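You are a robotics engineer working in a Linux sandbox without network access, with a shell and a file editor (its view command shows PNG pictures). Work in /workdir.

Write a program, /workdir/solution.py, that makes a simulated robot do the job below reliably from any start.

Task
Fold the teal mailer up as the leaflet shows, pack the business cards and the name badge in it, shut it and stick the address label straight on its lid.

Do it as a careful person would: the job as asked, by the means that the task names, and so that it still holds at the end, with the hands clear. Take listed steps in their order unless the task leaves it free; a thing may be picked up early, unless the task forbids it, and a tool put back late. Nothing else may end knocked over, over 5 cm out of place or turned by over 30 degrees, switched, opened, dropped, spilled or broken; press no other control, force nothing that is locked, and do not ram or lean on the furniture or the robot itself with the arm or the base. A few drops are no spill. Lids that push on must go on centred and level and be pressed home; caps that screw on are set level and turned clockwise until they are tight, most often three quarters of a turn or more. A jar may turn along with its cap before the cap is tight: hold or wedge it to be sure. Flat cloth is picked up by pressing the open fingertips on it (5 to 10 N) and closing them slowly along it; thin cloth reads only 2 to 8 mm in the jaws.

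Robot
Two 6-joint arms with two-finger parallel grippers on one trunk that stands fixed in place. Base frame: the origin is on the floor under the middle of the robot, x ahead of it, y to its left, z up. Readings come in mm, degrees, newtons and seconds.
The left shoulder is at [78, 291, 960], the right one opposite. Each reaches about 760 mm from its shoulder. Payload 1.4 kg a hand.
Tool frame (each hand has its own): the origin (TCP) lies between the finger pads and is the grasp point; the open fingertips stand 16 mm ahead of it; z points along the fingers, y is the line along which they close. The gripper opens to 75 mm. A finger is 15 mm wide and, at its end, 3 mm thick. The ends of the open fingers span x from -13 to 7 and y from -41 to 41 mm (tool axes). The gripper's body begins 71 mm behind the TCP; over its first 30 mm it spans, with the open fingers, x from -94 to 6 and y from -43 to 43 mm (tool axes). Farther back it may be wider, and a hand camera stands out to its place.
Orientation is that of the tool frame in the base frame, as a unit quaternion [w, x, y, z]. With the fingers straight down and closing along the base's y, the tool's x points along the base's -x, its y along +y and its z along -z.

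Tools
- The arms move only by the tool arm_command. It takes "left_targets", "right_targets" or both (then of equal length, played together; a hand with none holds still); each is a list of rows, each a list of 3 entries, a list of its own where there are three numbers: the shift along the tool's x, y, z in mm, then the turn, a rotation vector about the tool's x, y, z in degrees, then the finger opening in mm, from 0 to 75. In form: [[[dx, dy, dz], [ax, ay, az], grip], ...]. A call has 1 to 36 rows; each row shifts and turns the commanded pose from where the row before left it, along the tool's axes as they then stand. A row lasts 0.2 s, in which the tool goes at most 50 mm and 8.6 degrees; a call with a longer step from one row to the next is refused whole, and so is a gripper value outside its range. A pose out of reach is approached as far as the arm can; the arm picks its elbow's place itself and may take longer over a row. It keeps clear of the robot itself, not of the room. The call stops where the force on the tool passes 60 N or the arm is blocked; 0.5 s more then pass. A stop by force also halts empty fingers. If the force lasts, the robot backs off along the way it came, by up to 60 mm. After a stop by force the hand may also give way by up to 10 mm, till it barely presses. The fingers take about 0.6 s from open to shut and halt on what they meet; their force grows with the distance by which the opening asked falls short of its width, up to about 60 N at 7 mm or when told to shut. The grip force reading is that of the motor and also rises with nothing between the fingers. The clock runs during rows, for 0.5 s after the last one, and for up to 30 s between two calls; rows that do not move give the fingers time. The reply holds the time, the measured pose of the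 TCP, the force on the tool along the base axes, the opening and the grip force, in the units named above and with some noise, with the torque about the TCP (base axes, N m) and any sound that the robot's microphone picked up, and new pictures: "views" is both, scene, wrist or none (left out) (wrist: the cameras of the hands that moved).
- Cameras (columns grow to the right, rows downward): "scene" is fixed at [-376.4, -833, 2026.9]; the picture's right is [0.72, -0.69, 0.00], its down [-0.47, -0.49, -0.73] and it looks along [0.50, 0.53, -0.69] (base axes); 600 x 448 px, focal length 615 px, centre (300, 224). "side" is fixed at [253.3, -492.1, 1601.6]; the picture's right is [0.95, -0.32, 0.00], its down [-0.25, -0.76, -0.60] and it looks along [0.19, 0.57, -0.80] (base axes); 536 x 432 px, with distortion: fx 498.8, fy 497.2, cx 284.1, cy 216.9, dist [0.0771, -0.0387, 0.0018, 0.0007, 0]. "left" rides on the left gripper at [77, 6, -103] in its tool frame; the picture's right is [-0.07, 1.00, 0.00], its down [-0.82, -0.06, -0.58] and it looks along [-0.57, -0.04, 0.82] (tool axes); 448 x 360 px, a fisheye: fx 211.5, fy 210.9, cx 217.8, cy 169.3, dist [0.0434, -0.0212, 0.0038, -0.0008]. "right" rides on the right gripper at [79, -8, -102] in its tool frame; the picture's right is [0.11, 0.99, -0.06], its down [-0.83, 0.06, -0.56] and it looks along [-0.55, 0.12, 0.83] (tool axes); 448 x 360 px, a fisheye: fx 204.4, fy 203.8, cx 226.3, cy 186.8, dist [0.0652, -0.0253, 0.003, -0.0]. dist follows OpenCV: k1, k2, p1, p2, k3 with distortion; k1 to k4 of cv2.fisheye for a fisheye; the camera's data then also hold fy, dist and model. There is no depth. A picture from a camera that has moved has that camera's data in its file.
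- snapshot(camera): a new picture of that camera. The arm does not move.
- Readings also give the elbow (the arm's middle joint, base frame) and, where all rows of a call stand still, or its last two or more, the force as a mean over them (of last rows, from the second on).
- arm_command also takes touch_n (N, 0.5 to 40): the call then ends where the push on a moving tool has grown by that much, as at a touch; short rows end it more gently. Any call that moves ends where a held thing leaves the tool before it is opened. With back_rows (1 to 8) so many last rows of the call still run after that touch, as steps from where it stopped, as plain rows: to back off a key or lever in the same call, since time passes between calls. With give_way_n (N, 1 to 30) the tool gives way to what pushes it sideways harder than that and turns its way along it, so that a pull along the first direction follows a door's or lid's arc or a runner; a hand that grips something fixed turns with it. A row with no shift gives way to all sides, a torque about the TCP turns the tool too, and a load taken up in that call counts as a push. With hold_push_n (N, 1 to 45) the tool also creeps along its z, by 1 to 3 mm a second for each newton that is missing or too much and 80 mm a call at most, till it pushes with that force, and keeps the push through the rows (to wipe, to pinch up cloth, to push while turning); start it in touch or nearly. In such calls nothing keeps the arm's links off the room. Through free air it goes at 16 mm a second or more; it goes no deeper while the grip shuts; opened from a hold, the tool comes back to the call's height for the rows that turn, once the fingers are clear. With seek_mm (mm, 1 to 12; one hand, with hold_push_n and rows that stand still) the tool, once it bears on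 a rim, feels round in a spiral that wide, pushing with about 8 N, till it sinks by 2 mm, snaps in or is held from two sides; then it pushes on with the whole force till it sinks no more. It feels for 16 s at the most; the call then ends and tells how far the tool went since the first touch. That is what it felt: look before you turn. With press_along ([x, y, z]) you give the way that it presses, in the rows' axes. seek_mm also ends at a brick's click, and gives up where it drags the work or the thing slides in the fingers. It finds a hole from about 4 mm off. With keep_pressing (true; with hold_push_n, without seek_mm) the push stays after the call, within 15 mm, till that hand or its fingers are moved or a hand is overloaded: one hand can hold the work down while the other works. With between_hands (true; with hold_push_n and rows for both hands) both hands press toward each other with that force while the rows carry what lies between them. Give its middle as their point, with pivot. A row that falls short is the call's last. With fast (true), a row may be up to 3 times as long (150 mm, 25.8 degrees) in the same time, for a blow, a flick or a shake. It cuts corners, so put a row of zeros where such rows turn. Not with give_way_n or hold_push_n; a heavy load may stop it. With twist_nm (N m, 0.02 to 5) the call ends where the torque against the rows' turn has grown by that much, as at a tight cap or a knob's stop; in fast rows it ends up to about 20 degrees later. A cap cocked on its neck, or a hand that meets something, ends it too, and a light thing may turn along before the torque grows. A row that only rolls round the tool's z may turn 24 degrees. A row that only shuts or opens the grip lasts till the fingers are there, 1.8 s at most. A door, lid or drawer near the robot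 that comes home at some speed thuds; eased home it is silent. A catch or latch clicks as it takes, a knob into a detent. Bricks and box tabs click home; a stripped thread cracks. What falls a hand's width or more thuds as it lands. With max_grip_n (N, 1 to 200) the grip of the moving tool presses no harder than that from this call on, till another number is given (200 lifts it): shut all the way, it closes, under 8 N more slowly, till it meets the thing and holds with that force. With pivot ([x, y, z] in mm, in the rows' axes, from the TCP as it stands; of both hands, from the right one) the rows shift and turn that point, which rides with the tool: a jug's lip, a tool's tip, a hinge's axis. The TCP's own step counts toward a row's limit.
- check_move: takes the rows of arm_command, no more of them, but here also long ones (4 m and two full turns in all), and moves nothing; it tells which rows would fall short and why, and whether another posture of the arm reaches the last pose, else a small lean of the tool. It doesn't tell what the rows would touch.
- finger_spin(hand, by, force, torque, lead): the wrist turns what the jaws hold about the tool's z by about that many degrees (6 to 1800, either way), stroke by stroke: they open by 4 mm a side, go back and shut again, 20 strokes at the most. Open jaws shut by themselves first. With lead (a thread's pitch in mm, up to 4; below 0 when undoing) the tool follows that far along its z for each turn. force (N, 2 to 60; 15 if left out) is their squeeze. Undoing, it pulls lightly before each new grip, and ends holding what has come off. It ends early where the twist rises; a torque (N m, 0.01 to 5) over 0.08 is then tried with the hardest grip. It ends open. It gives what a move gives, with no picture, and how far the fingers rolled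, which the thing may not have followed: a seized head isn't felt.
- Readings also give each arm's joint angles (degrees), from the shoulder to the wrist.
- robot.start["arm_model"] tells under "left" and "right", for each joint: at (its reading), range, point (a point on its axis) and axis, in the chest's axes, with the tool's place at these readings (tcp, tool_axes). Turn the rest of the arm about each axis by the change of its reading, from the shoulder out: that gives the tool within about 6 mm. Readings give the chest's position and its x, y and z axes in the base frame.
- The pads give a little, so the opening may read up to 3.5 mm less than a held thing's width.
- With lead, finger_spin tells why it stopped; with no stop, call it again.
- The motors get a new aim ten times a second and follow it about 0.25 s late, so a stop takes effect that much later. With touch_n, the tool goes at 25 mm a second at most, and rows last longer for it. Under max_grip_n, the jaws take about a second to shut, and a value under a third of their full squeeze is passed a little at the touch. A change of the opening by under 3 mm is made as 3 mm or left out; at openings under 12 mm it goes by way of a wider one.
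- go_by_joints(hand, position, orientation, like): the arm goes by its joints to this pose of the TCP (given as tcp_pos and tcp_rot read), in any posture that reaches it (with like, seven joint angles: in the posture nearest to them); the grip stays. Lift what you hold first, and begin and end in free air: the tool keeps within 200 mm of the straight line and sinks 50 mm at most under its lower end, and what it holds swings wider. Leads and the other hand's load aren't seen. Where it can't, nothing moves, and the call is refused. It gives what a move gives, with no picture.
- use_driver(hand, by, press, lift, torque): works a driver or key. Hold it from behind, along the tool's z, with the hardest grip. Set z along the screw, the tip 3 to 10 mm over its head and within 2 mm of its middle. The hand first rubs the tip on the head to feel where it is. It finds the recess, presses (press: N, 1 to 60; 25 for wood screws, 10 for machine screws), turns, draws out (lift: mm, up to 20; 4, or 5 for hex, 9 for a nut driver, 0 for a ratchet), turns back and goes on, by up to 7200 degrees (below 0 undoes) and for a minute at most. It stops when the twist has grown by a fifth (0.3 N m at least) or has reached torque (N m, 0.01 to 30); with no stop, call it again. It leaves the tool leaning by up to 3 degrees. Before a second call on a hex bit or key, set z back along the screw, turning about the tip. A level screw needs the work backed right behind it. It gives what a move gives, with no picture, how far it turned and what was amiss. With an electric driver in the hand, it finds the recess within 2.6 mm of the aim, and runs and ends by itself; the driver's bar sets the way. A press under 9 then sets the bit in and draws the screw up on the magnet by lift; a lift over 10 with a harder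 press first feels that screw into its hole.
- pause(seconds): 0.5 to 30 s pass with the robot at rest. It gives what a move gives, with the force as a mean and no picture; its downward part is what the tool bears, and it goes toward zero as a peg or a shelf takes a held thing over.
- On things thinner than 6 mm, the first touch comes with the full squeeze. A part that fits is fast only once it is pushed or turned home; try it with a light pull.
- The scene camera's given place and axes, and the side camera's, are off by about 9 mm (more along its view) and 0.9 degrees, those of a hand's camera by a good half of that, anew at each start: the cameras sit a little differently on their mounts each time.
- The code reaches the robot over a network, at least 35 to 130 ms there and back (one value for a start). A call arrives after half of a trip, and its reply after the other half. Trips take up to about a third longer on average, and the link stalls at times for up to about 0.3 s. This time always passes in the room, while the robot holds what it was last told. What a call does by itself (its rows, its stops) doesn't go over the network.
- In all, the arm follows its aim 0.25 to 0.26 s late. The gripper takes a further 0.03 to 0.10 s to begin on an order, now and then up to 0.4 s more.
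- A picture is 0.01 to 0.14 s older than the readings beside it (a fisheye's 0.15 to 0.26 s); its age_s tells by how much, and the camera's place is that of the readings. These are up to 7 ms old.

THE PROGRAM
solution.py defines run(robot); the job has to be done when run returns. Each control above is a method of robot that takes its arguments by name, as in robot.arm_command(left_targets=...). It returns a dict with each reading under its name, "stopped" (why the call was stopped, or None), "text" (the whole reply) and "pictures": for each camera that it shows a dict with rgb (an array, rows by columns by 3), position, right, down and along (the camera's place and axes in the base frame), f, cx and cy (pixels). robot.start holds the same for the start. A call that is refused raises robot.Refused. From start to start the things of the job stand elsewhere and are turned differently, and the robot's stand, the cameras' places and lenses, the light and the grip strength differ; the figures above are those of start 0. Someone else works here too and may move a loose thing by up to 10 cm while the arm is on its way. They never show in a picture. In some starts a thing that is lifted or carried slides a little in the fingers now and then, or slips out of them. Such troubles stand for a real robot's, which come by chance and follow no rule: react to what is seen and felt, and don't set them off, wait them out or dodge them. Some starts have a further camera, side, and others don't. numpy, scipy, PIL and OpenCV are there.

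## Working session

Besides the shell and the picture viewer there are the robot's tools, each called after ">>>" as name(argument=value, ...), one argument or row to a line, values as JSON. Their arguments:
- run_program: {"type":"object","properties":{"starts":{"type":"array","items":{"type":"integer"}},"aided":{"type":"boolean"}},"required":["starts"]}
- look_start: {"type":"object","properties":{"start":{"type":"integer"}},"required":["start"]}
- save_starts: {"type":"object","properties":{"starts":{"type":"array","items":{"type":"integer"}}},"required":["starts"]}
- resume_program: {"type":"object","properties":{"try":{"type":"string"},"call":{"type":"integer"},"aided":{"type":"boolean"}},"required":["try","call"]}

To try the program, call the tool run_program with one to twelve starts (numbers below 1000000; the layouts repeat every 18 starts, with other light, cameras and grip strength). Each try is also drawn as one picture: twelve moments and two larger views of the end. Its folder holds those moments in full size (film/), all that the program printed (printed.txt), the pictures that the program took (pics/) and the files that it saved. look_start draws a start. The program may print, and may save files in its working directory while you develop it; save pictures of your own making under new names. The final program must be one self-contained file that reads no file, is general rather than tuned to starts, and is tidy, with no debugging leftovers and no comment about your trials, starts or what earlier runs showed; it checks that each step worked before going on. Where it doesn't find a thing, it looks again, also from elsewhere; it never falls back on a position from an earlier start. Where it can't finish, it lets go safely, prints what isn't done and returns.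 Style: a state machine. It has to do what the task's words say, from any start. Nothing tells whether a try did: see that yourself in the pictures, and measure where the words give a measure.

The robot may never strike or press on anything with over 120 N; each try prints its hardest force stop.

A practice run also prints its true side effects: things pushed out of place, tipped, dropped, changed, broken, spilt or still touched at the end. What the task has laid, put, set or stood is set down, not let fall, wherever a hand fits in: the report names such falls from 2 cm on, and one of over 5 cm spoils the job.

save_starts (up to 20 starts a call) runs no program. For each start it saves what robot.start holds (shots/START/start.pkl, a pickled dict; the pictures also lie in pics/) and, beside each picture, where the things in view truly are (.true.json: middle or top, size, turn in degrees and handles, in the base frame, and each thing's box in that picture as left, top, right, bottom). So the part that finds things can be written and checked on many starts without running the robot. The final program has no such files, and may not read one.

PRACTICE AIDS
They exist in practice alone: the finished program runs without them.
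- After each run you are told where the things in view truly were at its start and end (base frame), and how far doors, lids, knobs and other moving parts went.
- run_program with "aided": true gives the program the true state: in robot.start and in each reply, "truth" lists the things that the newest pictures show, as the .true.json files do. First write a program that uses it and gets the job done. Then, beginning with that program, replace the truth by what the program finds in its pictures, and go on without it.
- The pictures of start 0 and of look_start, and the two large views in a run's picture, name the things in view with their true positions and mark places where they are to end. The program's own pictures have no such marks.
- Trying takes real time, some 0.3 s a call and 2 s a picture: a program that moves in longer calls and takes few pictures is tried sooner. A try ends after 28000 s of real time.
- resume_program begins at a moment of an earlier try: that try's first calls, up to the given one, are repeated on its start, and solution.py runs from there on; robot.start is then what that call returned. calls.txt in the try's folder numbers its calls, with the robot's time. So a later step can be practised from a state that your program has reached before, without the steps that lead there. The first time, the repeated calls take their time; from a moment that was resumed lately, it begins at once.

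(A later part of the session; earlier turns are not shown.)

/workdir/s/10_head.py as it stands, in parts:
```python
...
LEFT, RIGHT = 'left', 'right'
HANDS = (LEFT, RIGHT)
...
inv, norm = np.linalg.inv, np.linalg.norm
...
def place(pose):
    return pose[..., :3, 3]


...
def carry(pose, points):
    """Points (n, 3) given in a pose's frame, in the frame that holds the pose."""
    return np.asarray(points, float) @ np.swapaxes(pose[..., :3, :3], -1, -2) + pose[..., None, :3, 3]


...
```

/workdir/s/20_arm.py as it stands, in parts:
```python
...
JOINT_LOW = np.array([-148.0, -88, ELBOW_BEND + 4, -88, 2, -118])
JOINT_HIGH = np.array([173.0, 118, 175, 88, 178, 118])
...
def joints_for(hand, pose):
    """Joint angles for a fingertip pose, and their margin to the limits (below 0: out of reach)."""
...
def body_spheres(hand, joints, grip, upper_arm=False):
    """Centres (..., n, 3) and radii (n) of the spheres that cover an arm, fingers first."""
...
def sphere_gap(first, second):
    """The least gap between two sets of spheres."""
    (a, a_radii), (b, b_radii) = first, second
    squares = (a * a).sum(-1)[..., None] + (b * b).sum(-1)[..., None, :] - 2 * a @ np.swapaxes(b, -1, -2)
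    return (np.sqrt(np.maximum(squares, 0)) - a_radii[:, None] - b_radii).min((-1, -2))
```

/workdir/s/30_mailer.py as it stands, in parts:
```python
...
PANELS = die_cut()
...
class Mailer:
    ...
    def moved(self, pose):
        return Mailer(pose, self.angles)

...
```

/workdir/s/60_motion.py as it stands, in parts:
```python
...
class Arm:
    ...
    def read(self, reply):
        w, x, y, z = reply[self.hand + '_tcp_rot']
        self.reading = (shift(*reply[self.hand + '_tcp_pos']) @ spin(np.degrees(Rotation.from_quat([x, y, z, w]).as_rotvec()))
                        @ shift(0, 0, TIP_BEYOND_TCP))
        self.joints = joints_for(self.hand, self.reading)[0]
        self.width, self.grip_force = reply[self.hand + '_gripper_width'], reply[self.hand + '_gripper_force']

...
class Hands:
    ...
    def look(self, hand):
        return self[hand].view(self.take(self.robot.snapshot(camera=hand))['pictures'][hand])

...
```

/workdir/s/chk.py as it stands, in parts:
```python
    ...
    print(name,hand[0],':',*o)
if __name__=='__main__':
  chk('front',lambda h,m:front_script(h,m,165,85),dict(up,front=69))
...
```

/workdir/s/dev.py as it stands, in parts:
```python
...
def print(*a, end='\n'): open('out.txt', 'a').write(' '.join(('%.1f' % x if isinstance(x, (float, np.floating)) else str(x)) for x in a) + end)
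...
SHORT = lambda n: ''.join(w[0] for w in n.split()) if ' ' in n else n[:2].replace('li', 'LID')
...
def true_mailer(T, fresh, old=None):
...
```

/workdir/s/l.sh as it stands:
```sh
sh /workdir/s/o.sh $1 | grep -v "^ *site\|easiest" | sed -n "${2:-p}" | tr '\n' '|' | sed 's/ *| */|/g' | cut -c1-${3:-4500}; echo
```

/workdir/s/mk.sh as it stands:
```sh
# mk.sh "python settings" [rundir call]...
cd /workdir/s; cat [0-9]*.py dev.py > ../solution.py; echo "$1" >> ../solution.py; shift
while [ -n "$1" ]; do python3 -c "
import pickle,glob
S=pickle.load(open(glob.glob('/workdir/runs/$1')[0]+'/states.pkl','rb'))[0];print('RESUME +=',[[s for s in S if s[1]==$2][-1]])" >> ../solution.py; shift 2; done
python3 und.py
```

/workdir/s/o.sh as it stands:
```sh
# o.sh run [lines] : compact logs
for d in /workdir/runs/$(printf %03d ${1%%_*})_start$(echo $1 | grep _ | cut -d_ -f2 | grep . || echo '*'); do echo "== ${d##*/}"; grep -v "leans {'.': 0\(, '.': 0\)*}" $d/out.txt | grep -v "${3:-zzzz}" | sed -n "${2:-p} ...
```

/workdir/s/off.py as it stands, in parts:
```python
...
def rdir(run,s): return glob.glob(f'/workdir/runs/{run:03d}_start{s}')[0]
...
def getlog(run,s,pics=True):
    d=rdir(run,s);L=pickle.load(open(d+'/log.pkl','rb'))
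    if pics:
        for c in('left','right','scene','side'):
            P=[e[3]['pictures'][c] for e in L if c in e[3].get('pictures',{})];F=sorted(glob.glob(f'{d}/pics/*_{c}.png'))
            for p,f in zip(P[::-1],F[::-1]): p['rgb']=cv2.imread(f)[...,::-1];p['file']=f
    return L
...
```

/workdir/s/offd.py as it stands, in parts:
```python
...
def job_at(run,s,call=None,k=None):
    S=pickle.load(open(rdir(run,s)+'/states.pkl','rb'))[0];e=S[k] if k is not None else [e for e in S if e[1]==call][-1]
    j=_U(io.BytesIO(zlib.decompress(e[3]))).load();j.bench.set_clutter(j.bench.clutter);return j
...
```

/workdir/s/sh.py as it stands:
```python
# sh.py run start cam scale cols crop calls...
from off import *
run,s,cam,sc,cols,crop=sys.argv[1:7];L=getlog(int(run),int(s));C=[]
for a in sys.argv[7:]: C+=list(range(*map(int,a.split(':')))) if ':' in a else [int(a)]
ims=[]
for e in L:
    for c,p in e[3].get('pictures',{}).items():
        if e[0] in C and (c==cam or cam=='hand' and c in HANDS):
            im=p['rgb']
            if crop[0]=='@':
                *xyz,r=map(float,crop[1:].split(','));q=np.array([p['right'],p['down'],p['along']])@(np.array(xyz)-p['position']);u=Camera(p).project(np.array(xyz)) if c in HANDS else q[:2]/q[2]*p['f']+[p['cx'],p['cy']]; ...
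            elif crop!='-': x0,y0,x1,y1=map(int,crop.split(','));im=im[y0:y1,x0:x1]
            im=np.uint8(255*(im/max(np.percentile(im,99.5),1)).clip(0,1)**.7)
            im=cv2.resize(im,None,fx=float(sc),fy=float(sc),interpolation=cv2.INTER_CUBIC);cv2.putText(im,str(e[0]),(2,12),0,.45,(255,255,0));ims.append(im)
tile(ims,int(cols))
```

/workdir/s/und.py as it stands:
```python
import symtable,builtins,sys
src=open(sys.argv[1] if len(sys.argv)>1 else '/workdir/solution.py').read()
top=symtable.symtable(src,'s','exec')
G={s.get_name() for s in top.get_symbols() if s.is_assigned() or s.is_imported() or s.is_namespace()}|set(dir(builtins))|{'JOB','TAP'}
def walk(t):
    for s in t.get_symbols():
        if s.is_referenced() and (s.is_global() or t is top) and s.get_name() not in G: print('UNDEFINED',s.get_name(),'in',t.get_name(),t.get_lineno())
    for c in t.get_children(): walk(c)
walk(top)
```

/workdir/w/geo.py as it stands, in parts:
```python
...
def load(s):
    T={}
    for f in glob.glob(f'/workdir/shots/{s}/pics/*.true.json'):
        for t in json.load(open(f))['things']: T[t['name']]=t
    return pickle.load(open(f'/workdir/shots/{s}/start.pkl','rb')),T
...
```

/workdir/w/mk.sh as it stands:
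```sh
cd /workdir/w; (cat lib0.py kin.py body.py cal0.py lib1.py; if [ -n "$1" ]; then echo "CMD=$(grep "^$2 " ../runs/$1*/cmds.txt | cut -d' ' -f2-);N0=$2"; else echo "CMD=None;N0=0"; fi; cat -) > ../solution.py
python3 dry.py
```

```bash
cd /workdir/s && cat 30_mailer.py 65_eyes.py | grep -v '^$'
```

```text
# ---------------------------------------------------------------------------------- the mailer
CARD = 2.2                                  # thickness
HALF_WIDTH, HALF_DEPTH, WALL = 100.6, 55.0, 57.8
LID_DEPTH, LID_HALF_WIDTH, FLAP = 107.9, 92.6, 51.8
BLANK_MIDDLE, BLANK_RADIUS = (0, 44, 0), 238.0      # the smallest circle round the flat blank
BLANK_BALANCE = (0, 58, 0)
Panel = namedtuple('Panel', 'name parent hinge axis corners')
def die_cut():
    """The panels as they lie in the flat blank, each after the one that it hangs on."""
    def both_halves(half):
        return half + [(-x, y) for x, y in half[::-1] if x]
    forward, backward = np.array([1, 0, 0]), np.array([-1, 0, 0])
    panels = [
        Panel('floor', None, (0, 0, 0), forward, both_halves([(100.6, -55), (100.6, 55)])),
        Panel('front', 'floor', (0, -55, 0), backward,
              both_halves([(98.4, -55), (98.4, -112.7), (10, -112.7), (7, -105.7), (0, -102.7)])),
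        Panel('back', 'floor', (0, 55, 0), forward, both_halves([(98.4, 55), (98.4, 112.8)])),
        Panel('lid', 'back', (0, 112.8, 0), forward, both_halves([(92.6, 112.8), (92.6, 220.7)])),
        Panel('flap', 'lid', (0, 220.7, 0), forward,
              both_halves([(87, 220.7), (87, 252), (85, 261), (78, 269), (68, 272.5)]))]
    ear = np.array([(98.4, 57.5), (146.7, 57.5), (146.7, 95.5), (122, 109.5), (98.4, 111.3)])
    wing = [(92.6, 115.5), (104, 118), (116, 126), (128, 140), (140, 158), (140, 198.5), (92.6, 216)]
    for side, s in SIDE.items():
        for name, parent, corners in (
                ('front ear', 'front', ear * [1, -1]), ('back ear', 'back', ear), ('wing', 'lid', wing),
                ('outer', 'floor', [(100.6, -55), (158.8, -55), (158.8, 55), (100.6, 55)]),
                ('top', side + ' outer', [(158.8, -53), (163.7, -53), (163.7, 53), (158.8, 53)]),
                ('inner', side + ' top', [(163.7, -52.7), (220.3, -49), (220.3, 49), (163.7, 52.7)])):
            corners = np.array(corners) * [s, 1]
            panels.append(Panel(f'{side} {name}', parent, (corners[0, 0], 0, 0), np.array([0, -s, 0]), corners))
    return panels
PANELS = die_cut()
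PANEL = {panel.name: index for index, panel in enumerate(PANELS)}
HINGES = np.array([panel.hinge for panel in PANELS], float)
HINGE_AXES = np.array([panel.axis for panel in PANELS], float)
def hangs_on(index):
    """The creases that move a panel."""
    parent = PANELS[index].parent
    return [index] + hangs_on(PANEL[parent]) if parent else []
MOVED_BY = np.array([[crease in hangs_on(index) for crease in PANEL.values()] for index in PANEL.values()])
EDGES = [along_edges(panel.corners, 4) for panel in PANELS]
EDGE_POINTS, EDGE_NORMALS = (np.vstack(part) for part in zip(*EDGES))
EDGE_PANEL = np.concatenate([[index] * len(points) for index, (points, _) in enumerate(EDGES)])
ALL_PANELS = np.arange(len(PANELS))
MAP_REACH = 280
def panel_map():
    """Which panel lies at each half millimetre of the flat blank (-1: none)."""
    panels = np.full((4 * MAP_REACH + 1, 4 * MAP_REACH + 1), -1, np.int8)
    for index, panel in enumerate(PANELS):
        cv2.fillPoly(panels, [np.int32(np.round(2 * np.add(panel.corners, MAP_REACH)))], index)
    return panels
PANEL_MAP = panel_map()
def panel_at(points):
    cells = np.int32(2 * (np.clip(points[..., :2], -MAP_REACH, MAP_REACH) + MAP_REACH) + 0.5)
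    return PANEL_MAP[cells[..., Y], cells[..., X]]
EDGE_IS_CUT = panel_at(EDGE_POINTS + 1.2 * EDGE_NORMALS) < 0
def locked_side(side):
    """The angles that a locked side wall holds."""
    return {'front': 90, 'back': 90, f'{side} front ear': 90, f'{side} back ear': 90,
            f'{side} outer': 90, f'{side} top': 88, f'{side} inner': 92}
class Mailer:
    """The mailer's pose and the angle of each crease (0: flat)."""
    def __init__(self, pose, angles=None):
        self.pose = pose
        self.angles = np.zeros(len(PANELS)) if angles is None else angles
        folds = shift(*HINGES.T) @ spin(HINGE_AXES * self.angles[:, None]) @ shift(*-HINGES.T)
        frames = []
        for panel, fold in zip(PANELS, folds):
            frames.append(frames[PANEL[panel.parent]] @ fold if panel.parent else pose)
        self.frames = np.array(frames)
    def __getitem__(self, name):
        return self.angles[PANEL[name]]
    def folded(self, changes):
        angles = self.angles.copy()
        for name, angle in changes.items():
            angles[PANEL[name]] = angle
        return Mailer(self.pose, angles)
    def moved(self, pose):
        return Mailer(pose, self.angles)
    def edges(self, eye=None):
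        """Points on all panels' edges (on the face that an eye sees), the outward direction and the normal."""
        frames = self.frames[EDGE_PANEL]
        points, outward = (np.einsum('nij,nj->ni', frames[:, :3, :3], v) for v in (EDGE_POINTS, EDGE_NORMALS))
        points, faces = points + place(frames), frames[:, :3, 2]
        if eye is not None:
            points += faces * np.sign(((eye - points) * faces).sum(1))[:, None] * CARD / 2
        return points, outward, faces
    def depths(self, eye, rays, panels=ALL_PANELS):
        """For each of these panels, at which multiple of each ray from the eye it is met (inf: not at all)."""
        local = inv(self.frames[panels])
        eyes, rays = carry(local, [eye]), rays @ np.swapaxes(local[:, :3, :3], 1, 2)
        depths = -eyes[..., Z] / (rays[..., Z] + 1e-12)
        met = panel_at(eyes + depths[..., None] * rays) == panels[:, None]
        return np.where(met & (depths > 0), depths, np.inf)
    def blocks(self):
        blocks = []
        for panel, frame in zip(PANELS, self.frames):
            low, high = np.min(panel.corners, 0), np.max(panel.corners, 0)
            blocks.append((frame @ shift(*(low + high) / 2, 0), np.r_[(high - low) / 2, CARD / 2]))
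        return blocks
# ------------------------------------------------------------------------------------- looking
SIGHT_LINE = 19                                 # the middle of the unhidden field, above a camera's axis
SURE = 0.28                                     # least score of a thing that is really seen
class Eyes:
    """Keeps the bench model true, with the cameras on the hands."""
    LOOKOUTS = ((330, 480), (430, 300), (400, 100), (300, 30), (300, 200))
    def __init__(self, hands):
        self.hands, self.bench, self.random = hands, hands.bench, hands.random
        self.fixed = {'floor'}                  # creases that can no longer move
    def look_round(self, hand):
        views = []
        for x, y in self.LOOKOUTS:
            self.hands.go(hand, lookout(hand, x, -y * SIDE[hand], 1000), WIDE_OPEN)
            views.append(self.hands.look(hand))
        return views
    def calibration_poses(self, hand, blank, count):
        """Varied poses over the blank from which a hand's camera sees most of it."""
        arm, random, tries = self.hands[hand], self.random, 5000
        tips = random.uniform([300, -170, 70], [560, 170, 230], (tries, 3))
        tips += [0, place(blank)[Y] / 2 - 60 * SIDE[hand], place(blank)[Z]]
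        poses = (shift(*tips.T) @ turn(X, SIDE[hand] * random.uniform(-15, 65, tries))
                 @ turn(Y, 180 - random.uniform(-15, 55, tries)) @ turn(Z, random.uniform(-180, 180, tries)))
        joints, margin = joints_for(hand, poses)
        seen = arm.camera.share_seen(poses @ arm.mount, carry(blank, EDGE_POINTS[::12]))
        good = np.flatnonzero((margin > 8) & (seen > 0.5))
        good = good[self.hands.clearance(hand, joints[good], WIDE_OPEN) > 25]
        if len(good) < count:
            raise Setback('the blank lies out of sight')
        scaled, chosen = joints[good] / [15, 15, 25, 35, 25, 50], [0]
        while len(chosen) < count:
            chosen.append(norm(scaled[:, None] - scaled[chosen], axis=-1).min(1).argmax())
        left, tour, at = list(good[chosen]), [], arm.joints
        while left:
            tour.append(left.pop(np.abs(joints[left] - at).max(1).argmin()))
            at = joints[tour[-1]]
        return poses[tour]
    def circle_blank(self, hand):
        """One hand's pictures of the bench and the flat blank, and the blank's rough pose."""
        views = self.look_round(hand)
        (share, blank), view = max(((find_blank(view, self.bench.height), view) for view in views), key=lambda f: f[0][0])
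        if share < 0.4:
            raise Setback('no flat mailer is to be seen')
        blank = view.pose @ inv(sight_blank(view, blank).camera)
        self.bench.corner[Z, 3] = place(blank)[Z]
        over_blank = norm(GRID[..., :2] - place(blank)[:2], axis=-1) < 120
        self.bench.set_clutter(np.where(over_blank, 20, self.bench.clutter))
        for pose in self.calibration_poses(hand, blank, 30):
            self.hands.go(hand, pose)
            views.append(self.hands.look(hand))
        self.hands.park(hand)
        return views, blank
    def survey(self):
        """Calibrates both arms on the flat blank, finds the things and maps the bench."""
        hands, bench = self.hands, self.bench
        for hand in sorted(HANDS, key=lambda hand: SIDE[hand] * place(hands[hand].pose)[Y]):
            hands.park(hand)
        (left, blank), (right, _) = (self.circle_blank(hand) for hand in HANDS)
        guesses = {view: find_blank(view, bench.height)[1] for view in left + right}
        for _ in range(2):
            surveys = [ArmSurvey(views, [sight_blank(view, guesses[view]) for view in views]) for views in (left, right)]
            (hands[LEFT].errors, hands[RIGHT].errors), blank = calibrate(surveys, blank)
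            for view in guesses:
                hands[view.hand].correct(view)
                guesses[view] = blank
        for survey in surveys:
            arm = hands[survey.hand]
            arm.aim = Way(arm.pose, WIDE_OPEN)
            if ((survey.misses(arm.errors, blank) ** 2).sum(1) > 40).mean() > 0.25:
                raise Setback('the pictures of the blank do not agree')
        bench.mailer = Mailer(blank)
        bench.corner[Z, 3] = place(blank)[Z] - CARD / 2
        wide = len(self.LOOKOUTS)
        for name in (CARDS, BADGE, LABEL):
            top = bench.height + LOOKS[FEEDER if name == LABEL else name].size[Z]
            if not (self.spot(name, left[:wide] + right[:wide], top) or self.spot(name, left[wide:] + right[wide:], top)):
                raise Setback(f'no {name} to be seen')
        bench.corner, heights = map_bench(left + right, bench.mailer, bench.things.values())
        bench.set_clutter(heights)
    def aim(self, hand, points, direction, distance):
        """Aims a hand's camera at some points from about this direction and distance."""
        arm, random, count = self.hands[hand], self.random, 1500
        toward = unit(unit(direction) + random.normal(0, 0.3, (count, 3)) * random.uniform(0, 1.6, (count, 1)))
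        ranges = distance * random.uniform(0.92, 1.35, count)
        cameras = (shift(*((points.min(0) + points.max(0)) / 2 + toward * ranges[:, None]).T)
                   @ turn(Z, atan(toward[:, Y], toward[:, X])) @ turn(Y, 180 + np.degrees(np.arccos(toward[:, Z])))
                   @ turn(Z, random.uniform(0, 360, count)) @ turn(X, -SIGHT_LINE))
        poses = cameras @ inv(arm.mount)
        joints, margin = joints_for(hand, poses)
        costs = (60 * norm(toward - unit(direction), axis=1) + 40 * np.abs(ranges / distance - 1) + 0.12 * np.abs(joints[:, 5])
                 + 0.05 * np.abs(joints - arm.joints).max(1) - 150 * arm.camera.share_seen(cameras, points))
        costs[(margin < 8) | (self.hands.clearance(hand, joints, WIDE_OPEN) < 32)] = np.inf
        if np.isinf(costs.min()):
            raise Setback('there is no place to look from')
        self.hands.go(hand, poses[costs.argmin()], WIDE_OPEN)
    def note(self, thing):
        if thing.name == LABEL and place(thing.pose)[Z] > self.bench.height + LOOKS[FEEDER].size[Z] - 7:
            if thing.pose[:3, 0] @ self.bench.corner[:3, 0] < 0:
                thing = thing._replace(pose=thing.pose @ turn(Z, 180))
            self.bench.things[FEEDER] = Thing(FEEDER, thing.pose @ shift(FEEDER_BEHIND_LABEL, 0, 0), 1.0)
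        self.bench.things[thing.name] = thing
        return thing
    def spot(self, name, views, top):
        """Searches pictures for a thing whose top lies at this height, and notes it."""
        score, thing = max((spot_thing(name, view, top) for view in views), key=lambda find: find[0])
        return self.note(thing) if score > SURE else None
    def find(self, name, hand):
        """A close look at a thing; where it is not, wider looks from other sides."""
        top = place(self.bench.things[name].pose)[Z]
        for distance, stray in ((210, 0), (320, 0), (320, 0.5), (360, 0.5), (360, 0.8)):
            for _ in range(2):
                last = place(self.bench.things[name].pose)
                direction = UP + 0.3 * unit(SHOULDER[hand] - last) + self.random.normal(0, stray, 3) * [1, 1, 0]
                self.aim(hand, last[None], direction, distance)
                thing = self.spot(name, [self.hands.look(hand)], top)
                if thing is None:
                    break
                if distance == 210 and norm(place(thing.pose) - last) < 40:
                    return thing
                distance, stray = 210, 0
        raise Setback(f'no {name} to be seen')
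    def confirm(self, name, hand):
        """From where the hand is, makes sure that a thing still lies where it was seen."""
        before = self.bench.things[name]
        share, thing = fit_thing(before, [self.hands.look(hand)])
        if share < 0.45 or norm(place(thing.pose) - place(before.pose)) > 7:
            raise Setback(f'the {name} moved')
    def watch(self, unsure=()):
        """The free hands bring the mailer's model up to date, from other places where need be; gives their views."""
        seen = self.bench.mailer
        free = sorted((hand for hand in HANDS if self.hands[hand].load is None), key=lambda hand: apart(self.hands[hand].pose, seen.pose))
        for stray in (0, 0.2, 0.4, 0.6):
            aimed_at, points = seen, seen.edges()[0][::10]
            for hand in free:
                self.aim(hand, points, self.random.normal((-0.35, -0.7 * SIDE[hand], 1), (stray, stray, 0)),
                         150 + 0.28 * norm(np.ptp(points, axis=0)) + 100 * stray)
            views = [self.hands.look(hand) for hand in free]
            error, seen = self.track(views, unsure)
            if error < 0.12:
                self.bench.mailer = seen
                if apart(seen.pose, aimed_at.pose)[0] < 40:
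                    return views
        raise Setback('the mailer is not to be made out')
    def track(self, views, unsure):
        held = [self.hands[hand].held() for hand in HANDS if self.hands[hand].load]
        for view, thing in itertools.product(views, [*self.bench.things.values(), *held]):
            view.overlook(thing)
        return find_mailer(self.bench.mailer, views, set(unsure) - self.fixed, set(PANEL) - self.fixed, self.random)
```

```bash
cd /workdir/s && sh mk.sh "VERBOSE=1;LIMIT=1;CHUNK=3;CHUNK_IF='len(script)>6';CAMS=('scene','own','other')" 090_start16 392
```

```text
(no output)
```

>>> resume_program(
  try="090_start16",
  call=392,
  aided=true,
)

```text
start 16: the program ran to its end; ended at 1052 s after 102 calls; force stops 0; side effects: none; picture: runs/091_start16/film.png
truly, at the start (base frame, mm): teal mailer middle [382.0, -102.0, 749.0], turned -94.0 degrees; business cards middle [408.0, -388.0, 757.0], turned -72.0 degrees; teal mailer inside top [386.0, -102.0, 750.0], turned -94.0 degrees; name badge middle [514.0, -302.0, 756.0], turned -98.0 degrees; address label middle [452.0, 235.0, 823.0], turned -63.0 degrees; teal mailer left front ear middle [309.0, 27.0, 749.0], turned to -0.0 degrees (shut 90.0, open 0.0); teal mailer right wall top middle [370.0, -262.0, 749.0], turned to 0.0 degrees (shut 90.0, open 0.0); teal mailer right inner wall middle [368.0, -293.0, 749.0], turned to 0.0 degrees (shut 90.0, open 0.0); teal mailer right front ear middle [291.0, -218.0, 749.0], turned to -0.0 degrees (shut 90.0, open 0.0); teal mailer right outer wall middle [373.0, -231.0, 749.0], turned to 0.0 degrees (shut 90.0, open 0.0); teal mailer front wall middle [299.0, -95.0, 749.0], turned to 0.0 degrees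 (shut 90.0, open 0.0); teal mailer left outer wall middle [392.0, 28.0, 749.0], turned to 0.0 degrees (shut 90.0, open 0.0); teal mailer left wall top middle [394.0, 59.0, 749.0], turned to 0.0 degrees (shut 90.0, open 0.0); teal mailer right back ear middle [456.0, -230.0, 749.0], turned to 0.0 degrees (shut 90.0, open 0.0); teal mailer left inner wall middle [397.0, 90.0, 749.0], turned to 0.0 degrees (shut 90.0, open 0.0); teal mailer left back ear middle [474.0, 14.0, 749.0], turned to 0.0 degrees (shut 90.0, open 0.0)
truly, at the end (base frame, mm): teal mailer middle [396.0, -7.0, 749.0], turned -81.0 degrees; business cards middle [538.0, -432.0, 757.0], turned -14.0 degrees; teal mailer inside top [400.0, -7.0, 750.0], turned -81.0 degrees; name badge middle [338.0, -414.0, 756.0], turned 158.0 degrees; address label middle [452.0, 235.0, 823.0], turned -63.0 degrees; teal mailer tuck flap middle [450.0, 1.0, 941.0], turned to 1.1 degrees (shut 90.0, open 0.0); teal mailer left lid wing middle [434.0, 114.0, 862.0], turned to 0.1 degrees (shut 90.0, open 0.0); teal mailer right lid wing middle [468.0, -112.0, 862.0], turned to -0.8 degrees (shut 90.0, open 0.0); teal mailer lid middle [451.0, 1.0, 861.0], turned to 1.2 degrees (shut 90.0, open 0.0); teal mailer right wall top middle [411.0, -105.0, 807.0], turned to 95.5 degrees (shut 90.0, open 0.0); teal mailer left wall top middle [381.0, 90.0, 807.0], turned to 95.2 degrees (shut 90.0, open 0.0); teal mailer right inner wall middle [410.0, -102.0, 778.0], turned to 84.5 degrees (shut 90.0, open 0.0); teal mailer right outer wall middle [411.0, -107.0, 778.0], turned to 89.6 degrees (shut 90.0, open 0.0); teal mailer right front ear middle [380.0, -109.0, 777.0], turned to 89.5 degrees (shut 90.0, open 0.0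); teal mailer right back ear middle [442.0, -100.0, 777.0], turned to 89.5 degrees (shut 90.0, open 0.0); teal mailer left outer wall middle [381.0, 93.0, 778.0], turned to 89.6 degrees (shut 90.0, open 0.0)
truly, parts that move: teal mailer left front ear turns from 90 (shut) to 0 (open) degrees: -0 at the start, -20.8 to 155.9 on the way, 89.5 at the end; teal mailer right wall top turns from 90 (shut) to 0 (open) degrees: 0 at the start, -0.1 to 102.8 on the way, 95.5 at the end; teal mailer right inner wall turns from 90 (shut) to 0 (open) degrees: 0 at the start, 0 to 104.5 on the way, 84.5 at the end; teal mailer right front ear turns from 90 (shut) to 0 (open) degrees: -0 at the start, -20.8 to 149.2 on the way, 89.5 at the end; teal mailer right outer wall turns from 90 (shut) to 0 (open) degrees: 0 at the start, -0.1 to 90.5 on the way, 89.6 at the end; teal mailer front wall turns from 90 (shut) to 0 (open) degrees: 0 at the start, 0 to 146.5 on the way, 89.1 at the end; teal mailer left outer wall turns from 90 (shut) to 0 (open) degrees: 0 at the start, -0.3 to 90.5 on the way, 89.6 at the end; teal mailer left wall top turns from 90 (shut) to 0 (open) degrees: 0 at the start, -0.3 to 95.9 on the way, 95.2 at the end
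```

```bash
cd /workdir/s && sh l.sh 91_16
```

```text
== 091_start16|#392 t972 fold_sides|leans {'r': 0, 'l': -6}|.400 r e0,1,-3 w1.4 M0,1/1/0 lw=0 rw=-1 rt=96 ri=85|.404 r e0,1,-3 w1.4 M0,1/1/0 lw=0 rw=-1 rt=96 ri=84|.408 l e-1,0,-1 w0.0 M0,1/1/0 rw=-1 rt=96 ri=84|.412 r e1,1,-2 w1.4 M10,-1/0/23 rw=-1 rt=96 ri=84|.416 l e-1,0,-1 w0.0 M10,-1/0/23 lfe=93 lo=0 rt=96 ri=84|.420 r e2,1,-3 w1.4 M0,1/0/1 lfe=93 lo=34 lt=7 li=6 rt=96 ri=84|.424 l e-2,1,-2 w0.0 M0,1/0/1 lfe=93 lw=0 lo=58 lt=7 li=6 rt=96 ri=84|.428 l e0,6,4 w50.0 M0,1/0/0 lfe=93 lw=0 lo=90 lt=37 li=14 rt=96 ri=84|.432 l e-5,8,3 w49.6 M1,2/-1/0 lfe=93 lw=0 lo=88 lt=71 li=13 rt=96 ri=84|.436 l e-11,27,16 w49.1 M15,12/-7/0 lfe=93 lw=0 lo=76 lt=90 li=15 rt=96 ri=84|.440 l e1,33,30 w37.2 M17,15/-8/0 lfe=91 lbe=90 lw=0 lo=76 lt=81 li=27 rt=96 ri=84|.444 l e10,33,29 w25.3 M16,13/-7/0 lfe=91 lbe=91 lw=0 lo=80 lt=69 li=45 rt=96 ri=84|.448 l e10,33,29 w25.3 M16,13/-7/0 lfe=92 lbe=91 lw=0 lo=80 lt=69 li=45 rt=96 ri=84|.452 r e2,4,-1 w25.7 M15,15/-6/0 lfe=92 lw=0 lo=81 lt=70 li=44 rt=96 ri=84|.456 r e-1,3,0 w25.7 M15,15/-6/0 lfe=92 lw=0 lo=81 lt=69 li=45 rt=96 ri=84|.460 r e0,1,0 w25.7 M15,15/-6/0 lfe=92 lw=0 lo=81 lt=70 li=45 rw=-1 rt=96|.464 l e9,14,12 w10.4 M7,6/-2/0 lfe=90 lbe=90 lw=0 lt=94 li=72 rw=-1 rt=96|.468 l e7,11,9 w7.0 M7,8/0/1 lfe=90 lbe=90 lw=0 lt=75 li=102 rt=96|.472 l e3,7,6 w5.8 M5,6/0/3 lfe=90 lbe=90 lw=0 lt=74 li=106 rt=96|.476 l e23,6,4 w7.1 M10,9/0/0 lfe=90 lbe=90 lw=0 lt=81 li=100 rt=96|!#477 heard: click, click|.480 l e30,6,3 w9.9 M10,9/0/0 lfe=90 lbe=90 lw=0 lt=92 li=88 rt=96|.484 l e35,6,3 w11.7 M10,9/0/0 lfe=90 lbe=90 lw=0 lt=96 li=84 rt=96|.490 l e-1,2,0 w30.1 M-3,0/1/0 lfe=90 lbe=90 lw=0 lt=95 li=85 rw=-1 rt=96|T 399,-2,748/-81 fr=88 ba=90 lfe=99 lbe=95 lo=90 lt=95 li=93 rfe=90 rbe=90 ro=90 rt=96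 ri=84|#494 t1052 fold_sides|#494 t1052 real 136 cpu 4|
```

```bash
cd /workdir/s && python3 sh.py 91 16 scene 1.6 3 @380,40,860,260 426 430 434 438 458 466; python3 - <<'EOF'
exec(open('offd.py').read())
L=getlog(91,16)
for e in L:
    if e[1]=='arm_command' and 420<e[0]<475: r=e[3]; print(e[0], r['left_joint angles'], np.round(e[4]['left'][1]), r['left_force'], [ (k,v) for k,v in r.items() if k not in L[0][3]][:3] if e[0]==437 else '')
print(JOINT_LOW,JOINT_HIGH)
EOF
```

```text
421 [5.3, 13.2, 0.0, 155.9, -39.1, 54.7, 46.1] [  6.  13. 156. -40.  54.  46.] [0.3, 0.0, -2.1] 
425 [19.1, 20.4, 0.0, 151.3, -45.7, 67.4, 53.4] [ 19.  20. 151. -44.  67.  53.] [-1.1, 2.4, 2.6] 
429 [30.0, 14.9, 0.0, 136.4, -9.3, 90.6, 46.9] [ 31.  15. 136.  -9.  90.  47.] [-0.6, 2.6, 3.1] 
433 [36.1, 21.5, 0.0, 120.3, 12.2, 109.7, 52.0] [ 39.  23. 121.  13. 106.  46.] [-3.0, 10.6, 7.3] 
437 [37.6, 23.8, 0.0, 116.9, 14.5, 112.9, 53.4] [ 40.  27. 118.  15. 110.  46.] [-4.3, 11.8, 13.2] [("left joints allow a turn about the tool's z of", [170.0, -70.0])]
441 [38.1, 23.6, 0.0, 117.6, 12.1, 112.6, 45.7] [ 40.  26. 119.  15. 110.  46.] [1.3, 1.9, 8.5] 
445 [38.2, 23.6, 0.0, 117.6, 12.0, 112.6, 45.6] [ 40.  26. 119.  15. 110.  46.] [1.5, 2.0, 6.7] 
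449 [38.2, 23.6, 0.0, 117.6, 12.0, 112.5, 45.4] [ 40.  26. 119.  15. 110.  46.] [1.2, 1.2, 4.7] 
453 [38.2, 23.7, 0.0, 117.6, 12.0, 112.5, 45.4] [ 40.  26. 119.  15. 110.  46.] [1.5, 2.6, 5.5] 
457 [38.2, 23.7, 0.0, 117.7, 11.7, 112.5, 45.3] [ 40.  26. 119.  15. 110.  46.] [1.1, 1.3, 5.9] 
461 [37.7, 23.1, 0.0, 122.4, 9.2, 109.0, 44.4] [ 38.  24. 123.  11. 108.  44.] [0.6, 2.2, 4.0] 
465 [37.7, 23.3, 0.0, 122.4, 9.6, 108.7, 44.0] [ 38.  24. 123.  11. 108.  44.] [-0.7, 0.3, 3.8] 
469 [37.7, 23.4, 0.0, 122.9, 10.2, 108.3, 44.1] [ 38.  24. 123.  11. 108.  44.] [-0.7, 0.3, 0.8] 
473 [41.2, 29.6, 0.0, 112.2, 23.2, 115.1, 46.8] [ 41.  31. 112.  27. 118.  45.] [-1.7, 3.5, 7.7] 
[-148.   -88.    17.8  -88.     2.  -118. ] [173. 118. 175.  88. 178. 118.]
```

View /workdir/w/a.png

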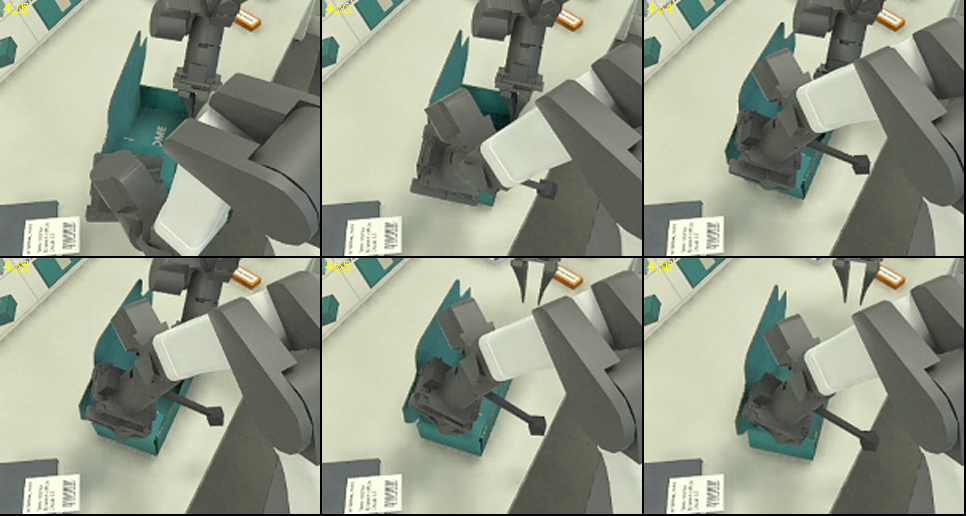

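```bash
cd /workdir/s && sed -n '/SPHERES/,$p' 20_arm.py | grep -v '^$'; grep -n "SIDE *=" 10_head.py; cat offd.py | cut -c1-260
```

```text
FINGER_SPHERES = np.array([(2, 1, -4, 4), (-2, 2, -13, 7), (-16, 3, -25, 8), (-1, 3, -26, 8),
                           (-28, 6, -38, 10), (-4, 6, -41, 10), (-42, 12, -54, 14),
                           (-8, 13, -61, 15), (-62, 14, -66, 13), (-83, 14, -70, 13)], float)
HAND_SPHERES = np.array([(-44, 0, z, 30) for z in (-116, -150, -185)]
                        + [(x, y, -89, 15) for x in (-80, -43, -6) for y in (-36, 0, 36)]
                        + [(-78, 0, -111, 16), (5, 0, -138, 9), (40, 0, -138, 9), (86, 0, -136, 20)], float)
LINK_SPHERES = {3: np.array([(-45, 0, 66, 42), (-65, 0, 66, 42), (0, 0, 0, 48), (-50, 0, 20, 36)], float),
                2: np.array([(0, 0, z, 42) for z in (0, 50, 100, 150, 200)], float)}
UPPER_ARM_SPHERES = np.array([(0, 0, z, 48) for z in (-30, 20, 80, 140, 200)], float)
TRUNK_BLOCKS = ((shift(25, 0, 868), (145, 445, 30)), (shift(0, 0, 600), (70, 70, 260)),
                (shift(-60, 0, 1300), (45, 45, 420)))
# An arm's errors: joint zeros, base shift, base tilt, sag, play, and its camera's mount.
ZEROS, BASE, TILT, SAG, PLAY, MOUNT = (slice(a, b) for a, b in itertools.pairwise((0, 6, 9, 11, 15, 17, 23)))
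ERROR_MEAN = np.r_[np.zeros(9), 0, -0.9, 0.02, 0.02, 0.3, 0.3, 0.13, 0.1, np.zeros(6)]
ERROR_SPREAD = np.r_[0.5, 0.5, 0.5, 1.5, 1.5, 3, 5, 3, 2.5, 0.35, 0.45, 0.02, 0.03, 0.08, 0.12, 0.1, 0.07,
                     3, 3, 5.5, 0.35, 0.35, 0.35]
def link_frames(hand, joints):
    """Frames of the six links and, last, of the fingertips: (..., 7, 4, 4)."""
    q, s = np.moveaxis(np.asarray(joints, float), -1, 0), SIDE[hand]
    steps = (shift(*SHOULDER[hand]) @ turn(Z, s * q[0]), shift(LINKS[0], 0, 0) @ turn(Y, q[1]),
             shift(0, 0, LINKS[1]) @ turn(Y, q[2] - ELBOW_BEND),
             shift(0, 0, LINKS[2]) @ turn(Y, q[3] + ELBOW_BEND),
             shift(0, 0, LINKS[3]) @ turn(X, s * (q[4] - 90)), turn(Z, s * q[5]),
             shift(TIP_ASIDE, 0, TIP_AHEAD))
    return np.stack(list(itertools.accumulate(steps, np.matmul)), -3)
def tip_pose(hand, joints):
    return link_frames(hand, joints)[..., 6, :, :]
def joints_for(hand, pose):
    """Joint angles for a fingertip pose, and their margin to the limits (below 0: out of reach)."""
    wrist = place(pose @ shift(-TIP_ASIDE, 0, -TIP_AHEAD)) - SHOULDER[hand]
    heading = atan(wrist[..., 1], wrist[..., 0])
    local = turn(Z, -heading) @ pose
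    pitch = atan(local[..., 0, 2], local[..., 2, 2]) % 360
    swing = -np.degrees(np.arcsin(np.clip(local[..., 1, 2], -1, 1)))
    roll = atan(local[..., 1, 0], local[..., 1, 1])
    out = np.hypot(wrist[..., 0], wrist[..., 1]) - LINKS[0] - LINKS[3] * sin(pitch)
    up = wrist[..., 2] - LINKS[3] * cos(pitch)
    span = np.hypot(out, up)
    cosine = (span ** 2 - LINKS[1] ** 2 - LINKS[2] ** 2) / (2 * LINKS[1] * LINKS[2])
    elbow = np.degrees(np.arccos(np.clip(cosine, -1, 1)))
    lift = atan(out, up) - atan(LINKS[2] * sin(elbow), LINKS[1] + LINKS[2] * cos(elbow))
    s = SIDE[hand]
    joints = np.stack([s * heading, lift, elbow + ELBOW_BEND, pitch - lift - elbow - ELBOW_BEND,
                       90 + s * swing, s * roll], -1)
    margin = np.minimum(joints - JOINT_LOW, JOINT_HIGH - joints).min(-1)
    return joints, margin - np.maximum(span - LINKS[1] - LINKS[2], 0)
def joint_torques(hand, frames, point, force):
    """Torques (N m) about the joints' axes of a force that acts at a point."""
    s = SIDE[hand]
    axes = np.stack([frames[..., j, :3, axis] for j, axis in enumerate(JOINT_AXIS)], -2)
    moments = np.cross(point[..., None, :] - frames[..., :6, :3, 3], np.asarray(force)[..., None, :])
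    return (axes * moments).sum(-1) * [s, 1, 1, 1, s, s] / 1000
def true_tip_pose(hand, joints, errors):
    """Where the fingertips really are when the motors read these angles."""
    frames = link_frames(hand, joints)
    load = sum(joint_torques(hand, frames, place(frames[..., link, :, :] @ shift(*at)), -9.81 * kg * UP)
               * (np.arange(6) <= link) for link, kg, at in MASSES)
    bent = joints + errors[ZEROS]
    bent[..., 1:5] += errors[SAG] * load[..., 1:5]
    bent[..., 3:5] += errors[PLAY] * np.tanh(load[..., 3:5] / 0.1)
    base = shift(*SHOULDER[hand] + errors[BASE]) @ spin(np.r_[errors[TILT], 0]) @ shift(*-SHOULDER[hand])
    return base @ tip_pose(hand, bent)
def body_spheres(hand, joints, grip, upper_arm=False):
    """Centres (..., n, 3) and radii (n) of the spheres that cover an arm, fingers first."""
    frames = link_frames(hand, joints)
    tip, half = frames[..., 6, :, :], np.asarray(grip) / 2
    parts = [(tip @ shift(0, half, 0), FINGER_SPHERES), (tip @ shift(0, -half, 0), FINGER_SPHERES * [1, -1, 1, 1]),
             (tip, HAND_SPHERES)] + [(frames[..., link, :, :], balls) for link, balls in LINK_SPHERES.items()]
    if upper_arm:
        parts.append((frames[..., 1, :, :], UPPER_ARM_SPHERES))
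    return (np.concatenate([carry(frame, balls[:, :3]) for frame, balls in parts], -2),
            np.concatenate([balls[:, 3] for _, balls in parts]))
def sphere_gap(first, second):
    """The least gap between two sets of spheres."""
    (a, a_radii), (b, b_radii) = first, second
    squares = (a * a).sum(-1)[..., None] + (b * b).sum(-1)[..., None, :] - 2 * a @ np.swapaxes(b, -1, -2)
    return (np.sqrt(np.maximum(squares, 0)) - a_radii[:, None] - b_radii).min((-1, -2))
18:SIDE = {LEFT: -1, RIGHT: 1}
# exec(open('offd.py').read()): modules + dev helpers in one namespace
exec(open('/workdir/s/off.py').read())
_src=open('/workdir/s/dev.py').read();exec(_src[:_src.index("@hook(Job, 'advance')")].replace("def print(","def print_("))
TAP=None
def job_at(run,s,call=None,k=None):
    S=pickle.load(open(rdir(run,s)+'/states.pkl','rb'))[0];e=S[k] if k is not None else [e for e in S if e[1]==call][-1]
    j=_U(io.BytesIO(zlib.decompress(e[3]))).load();j.bench.set_clutter(j.bench.clutter);return j
def why(j,sc,F):
    t,le=j.worker.judge_at_mailer(sc,F);o=[round(float(t)),'site',int(j.site_costs(F[None])[0])]
    for h,l in le.items():
        P,g=key_ways(sc,h);q,m=joints_for(h,F@P@turn(Y,l));c,r=body_spheres(h,q,g);D=j.bench.distance(c,(MAILER,)+ITEMS)-r;a,b=np.unravel_index(D.argmin(),D.shape);k=m.argmin()
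        o+=['|',h[0],'lean',int(l),'margin',int(m.min()),np.int32(q[k]),'gap',int(D.min()),'s%d'%b,np.int32(c[a,b])]
    print(*o)
def cases(pat='*'): return [c for f in sorted(glob.glob(f'/workdir/w/cases/{pat}.pkl'),key=lambda f:int(os.path.basename(f).split('_')[0])) for c in pickle.load(open(f,'rb'))]
def case_views(c):
    V=[]
    for f,lens,pose,white,hand,joints in c['views']:
        rgb=cv2.imread(f)[...,::-1];v=View(dict(lens,rgb=rgb,position=place(pose),along=pose[:3,2],right=pose[:3,0]),white);v.hand=hand;v.joints=joints;v.rgb=rgb;V.append(v)
    return V
def drawn(v,*ms,crop=(40,0,408,250),k=1):
    im=np.uint8(255*(v.colour/1.15).clip(0,1)**.75);im=cv2.resize(im,None,fx=k,fy=k,interpolation=cv2.INTER_CUBIC)
    for m,col in zip(ms,((255,0,0),(255,255,0))):
        for x,y in ((v.project(m.edges()[0])+.5)*k-.5).round().astype(int):
            if 0<=y<im.shape[0] and 0<=x<im.shape[1]: im[y,x]=col
    return im[int(crop[1]*k):int(crop[3]*k),int(crop[0]*k):int(crop[2]*k)]
```

```bash
cd /workdir/s && python3 sh.py 91 16 right 1.1 2 - 428 432 436 460
```

```text
(no output)
```

View /workdir/w/a.png

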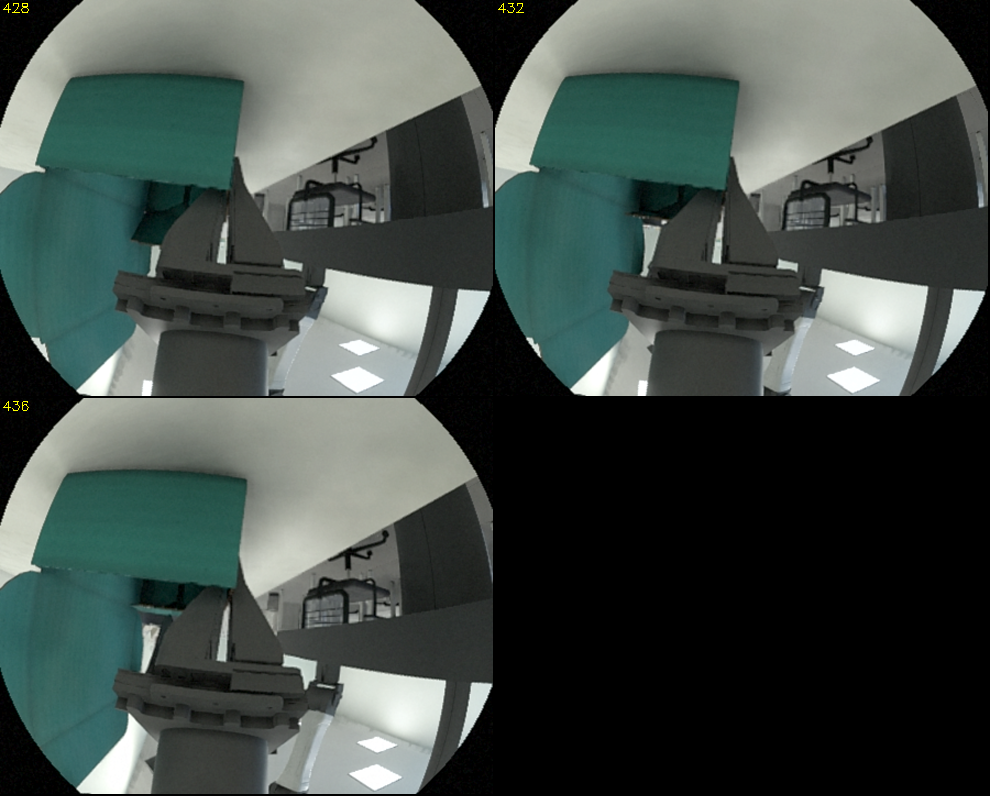

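```bash
cd /workdir/s && cat > ct.py <<'EOF'
# ct.py run start a:b [gap] : near contacts of the hands (logged joints) with the true panels
exec(open('offd.py').read())
run,s=int(sys.argv[1]),int(sys.argv[2]);a,b=map(int,sys.argv[3].split(':'));lim=float(sys.argv[4]) if len(sys.argv)>4 else 3
L=pickle.load(open(rdir(run,s)+'/log.pkl','rb'));S=pickle.load(open(rdir(run,s)+'/states.pkl','rb'))[0]
j=job_at(run,s,[e for e in S if e[1]<=max(a,S[0][1])][-1][1]);m=j.bench.mailer
NAMES=(['tip']*2+['fin']*4+['web']*4)*2+['motor']*3+['slab']*9+['knob','stalk','stalk','cam']+['wrist']*4+['fore']*5
def gaps(m,c,r):
    o={}
    for k,p in enumerate(PANELS):
        q=carry(inv(m.frames[k]),c);d=np.array([max(0,-cv2.pointPolygonTest(np.float32(p.corners),(float(x),float(y)),True)) for x,y in q[:,:2]]);o[p.name]=np.hypot(d,q[:,2])-r-1.1
    return o
if __name__=='__main__':
  T={};age={};n0=0
  for i,e in enumerate(L):
    if e[1]!='snapshot': n0=e[0]+1
    for t in e[3].get('truth',[]): T[t['name']]=t;age[t['name']]=e[0]
    if a<=e[0]<b and e[1]=='snapshot' and (i+1==len(L) or L[i+1][1]!='snapshot'):
        t=true_mailer(T,{k for k in age if age[k]>=n0},m);m=t.moved(j.eyes.G@t.pose);o=[];sp={}
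        for h in HANDS:
            arm=j.hands[h];arm.read(e[3]);sp[h]=c,r=body_spheres(h,joints_for(h,arm.pose)[0],arm.width);best={}
            for p,g in gaps(m,c,r).items():
                for k in np.flatnonzero(g<lim): key=(NAMES[k],SHORT(p));best[key]=min(best.get(key,99),g[k])
            o+=[h[0].upper()+str(np.int32(np.round(place(inv(m.pose)@arm.pose)))).replace(' ',',').replace(',,',',')]+['%s-%s%d'%(*k,round(v)) for k,v in best.items()]
        hh=sphere_gap(sp[LEFT],sp[RIGHT]);print(e[0],*o,*['HH%d'%hh]*int(hh<8))
EOF
python3 ct.py 91 16 424:470 2 | sed 's/R\[.*//'; python3 sh.py 91 16 left 1.2 3 100,40,360,260 427 431 435 439 443 463
```

```text
Traceback (most recent call last):
  File "/workdir/s/ct.py", line 20, in <module>
    arm=j.hands[h];arm.read(e[3]);sp[h]=c,r=body_spheres(h,joints_for(h,arm.pose)[0],arm.width);best={}
                   ~~~~~~~~^^^^^^
  File "<string>", line 948, in read
KeyError: 'left_tcp_rot'
```

View /workdir/w/a.png

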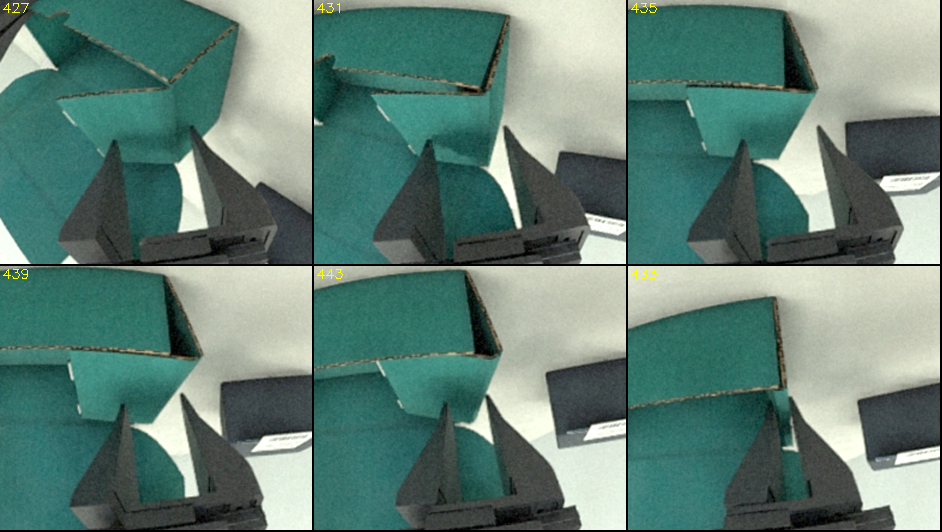

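```bash
cd /workdir/s && sed -i "s/    if e\[1\]!='snapshot': n0=e\[0\]+1/    if e[1]!='snapshot': n0=e[0]+1;R=e[3]/; s/arm.read(e\[3\])/arm.read(R)/" ct.py && python3 ct.py 91 16 424:480 5 | sed 's/R\[.*//'
```

```text
424 L[-145,,0,,84] tip-li-3 fin-li3 
428 L[-86,,5,68] tip-lo-1 tip-lt4 tip-li1 
432 L[-85,,4,59] web-LID-9 web-fl-5 web-lw-6 tip-lo2 tip-lt4 tip-li2 
436 L[-105,,3,,58] web-LID-7 web-fl-6 slab-fl4 web-lw-5 tip-li2 
440 L[-101,,3,,58] web-LID-5 web-fl-4 slab-fl4 web-lw-3 tip-lo-1 tip-lt-1 tip-li1 
444 L[-98,,7,58] web-LID0 web-fl0 web-lw4 tip-lo-3 tip-lt-3 tip-li-1 
448 L[-98,,7,58] web-LID0 web-fl0 web-lw4 tip-lo-3 tip-lt-3 tip-li-1 
452 L[-97,,7,58] web-LID-3 web-fl-3 web-lw3 tip-lo-3 tip-lt-4 tip-li-1 
456 L[-96,,7,58] web-LID-3 web-fl-3 web-lw3 tip-lo-3 tip-lt-4 tip-li-1 
460 L[-96,,7,57] web-LID1 web-fl1 tip-lo-4 tip-lt-4 tip-li-1 
464 L[-96,,4,41] web-LID0 tip-lfe3 tip-lbe3 web-lw2 tip-lo-6 fin-lo-3 tip-lt-2 fin-lt-3 tip-li-2 fin-li1 
468 L[-97,,2,38] web-LID0 tip-lfe2 tip-lbe3 web-lw0 tip-lo-6 fin-lo-4 tip-lt1 fin-lt-5 tip-li-5 fin-li-5 
472 L[-97,,0,32] web-LID3 tip-lfe-2 fin-lfe2 tip-lbe5 web-lw3 tip-lo-6 fin-lo-6 fin-lt-5 tip-li-5 fin-li-5 
476 L[-99,-3,34] web-LID4 tip-lfe-1 fin-lfe3 tip-lo-5 fin-lo-6 tip-lt4 fin-lt-6 tip-li-5 fin-li-4 
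```

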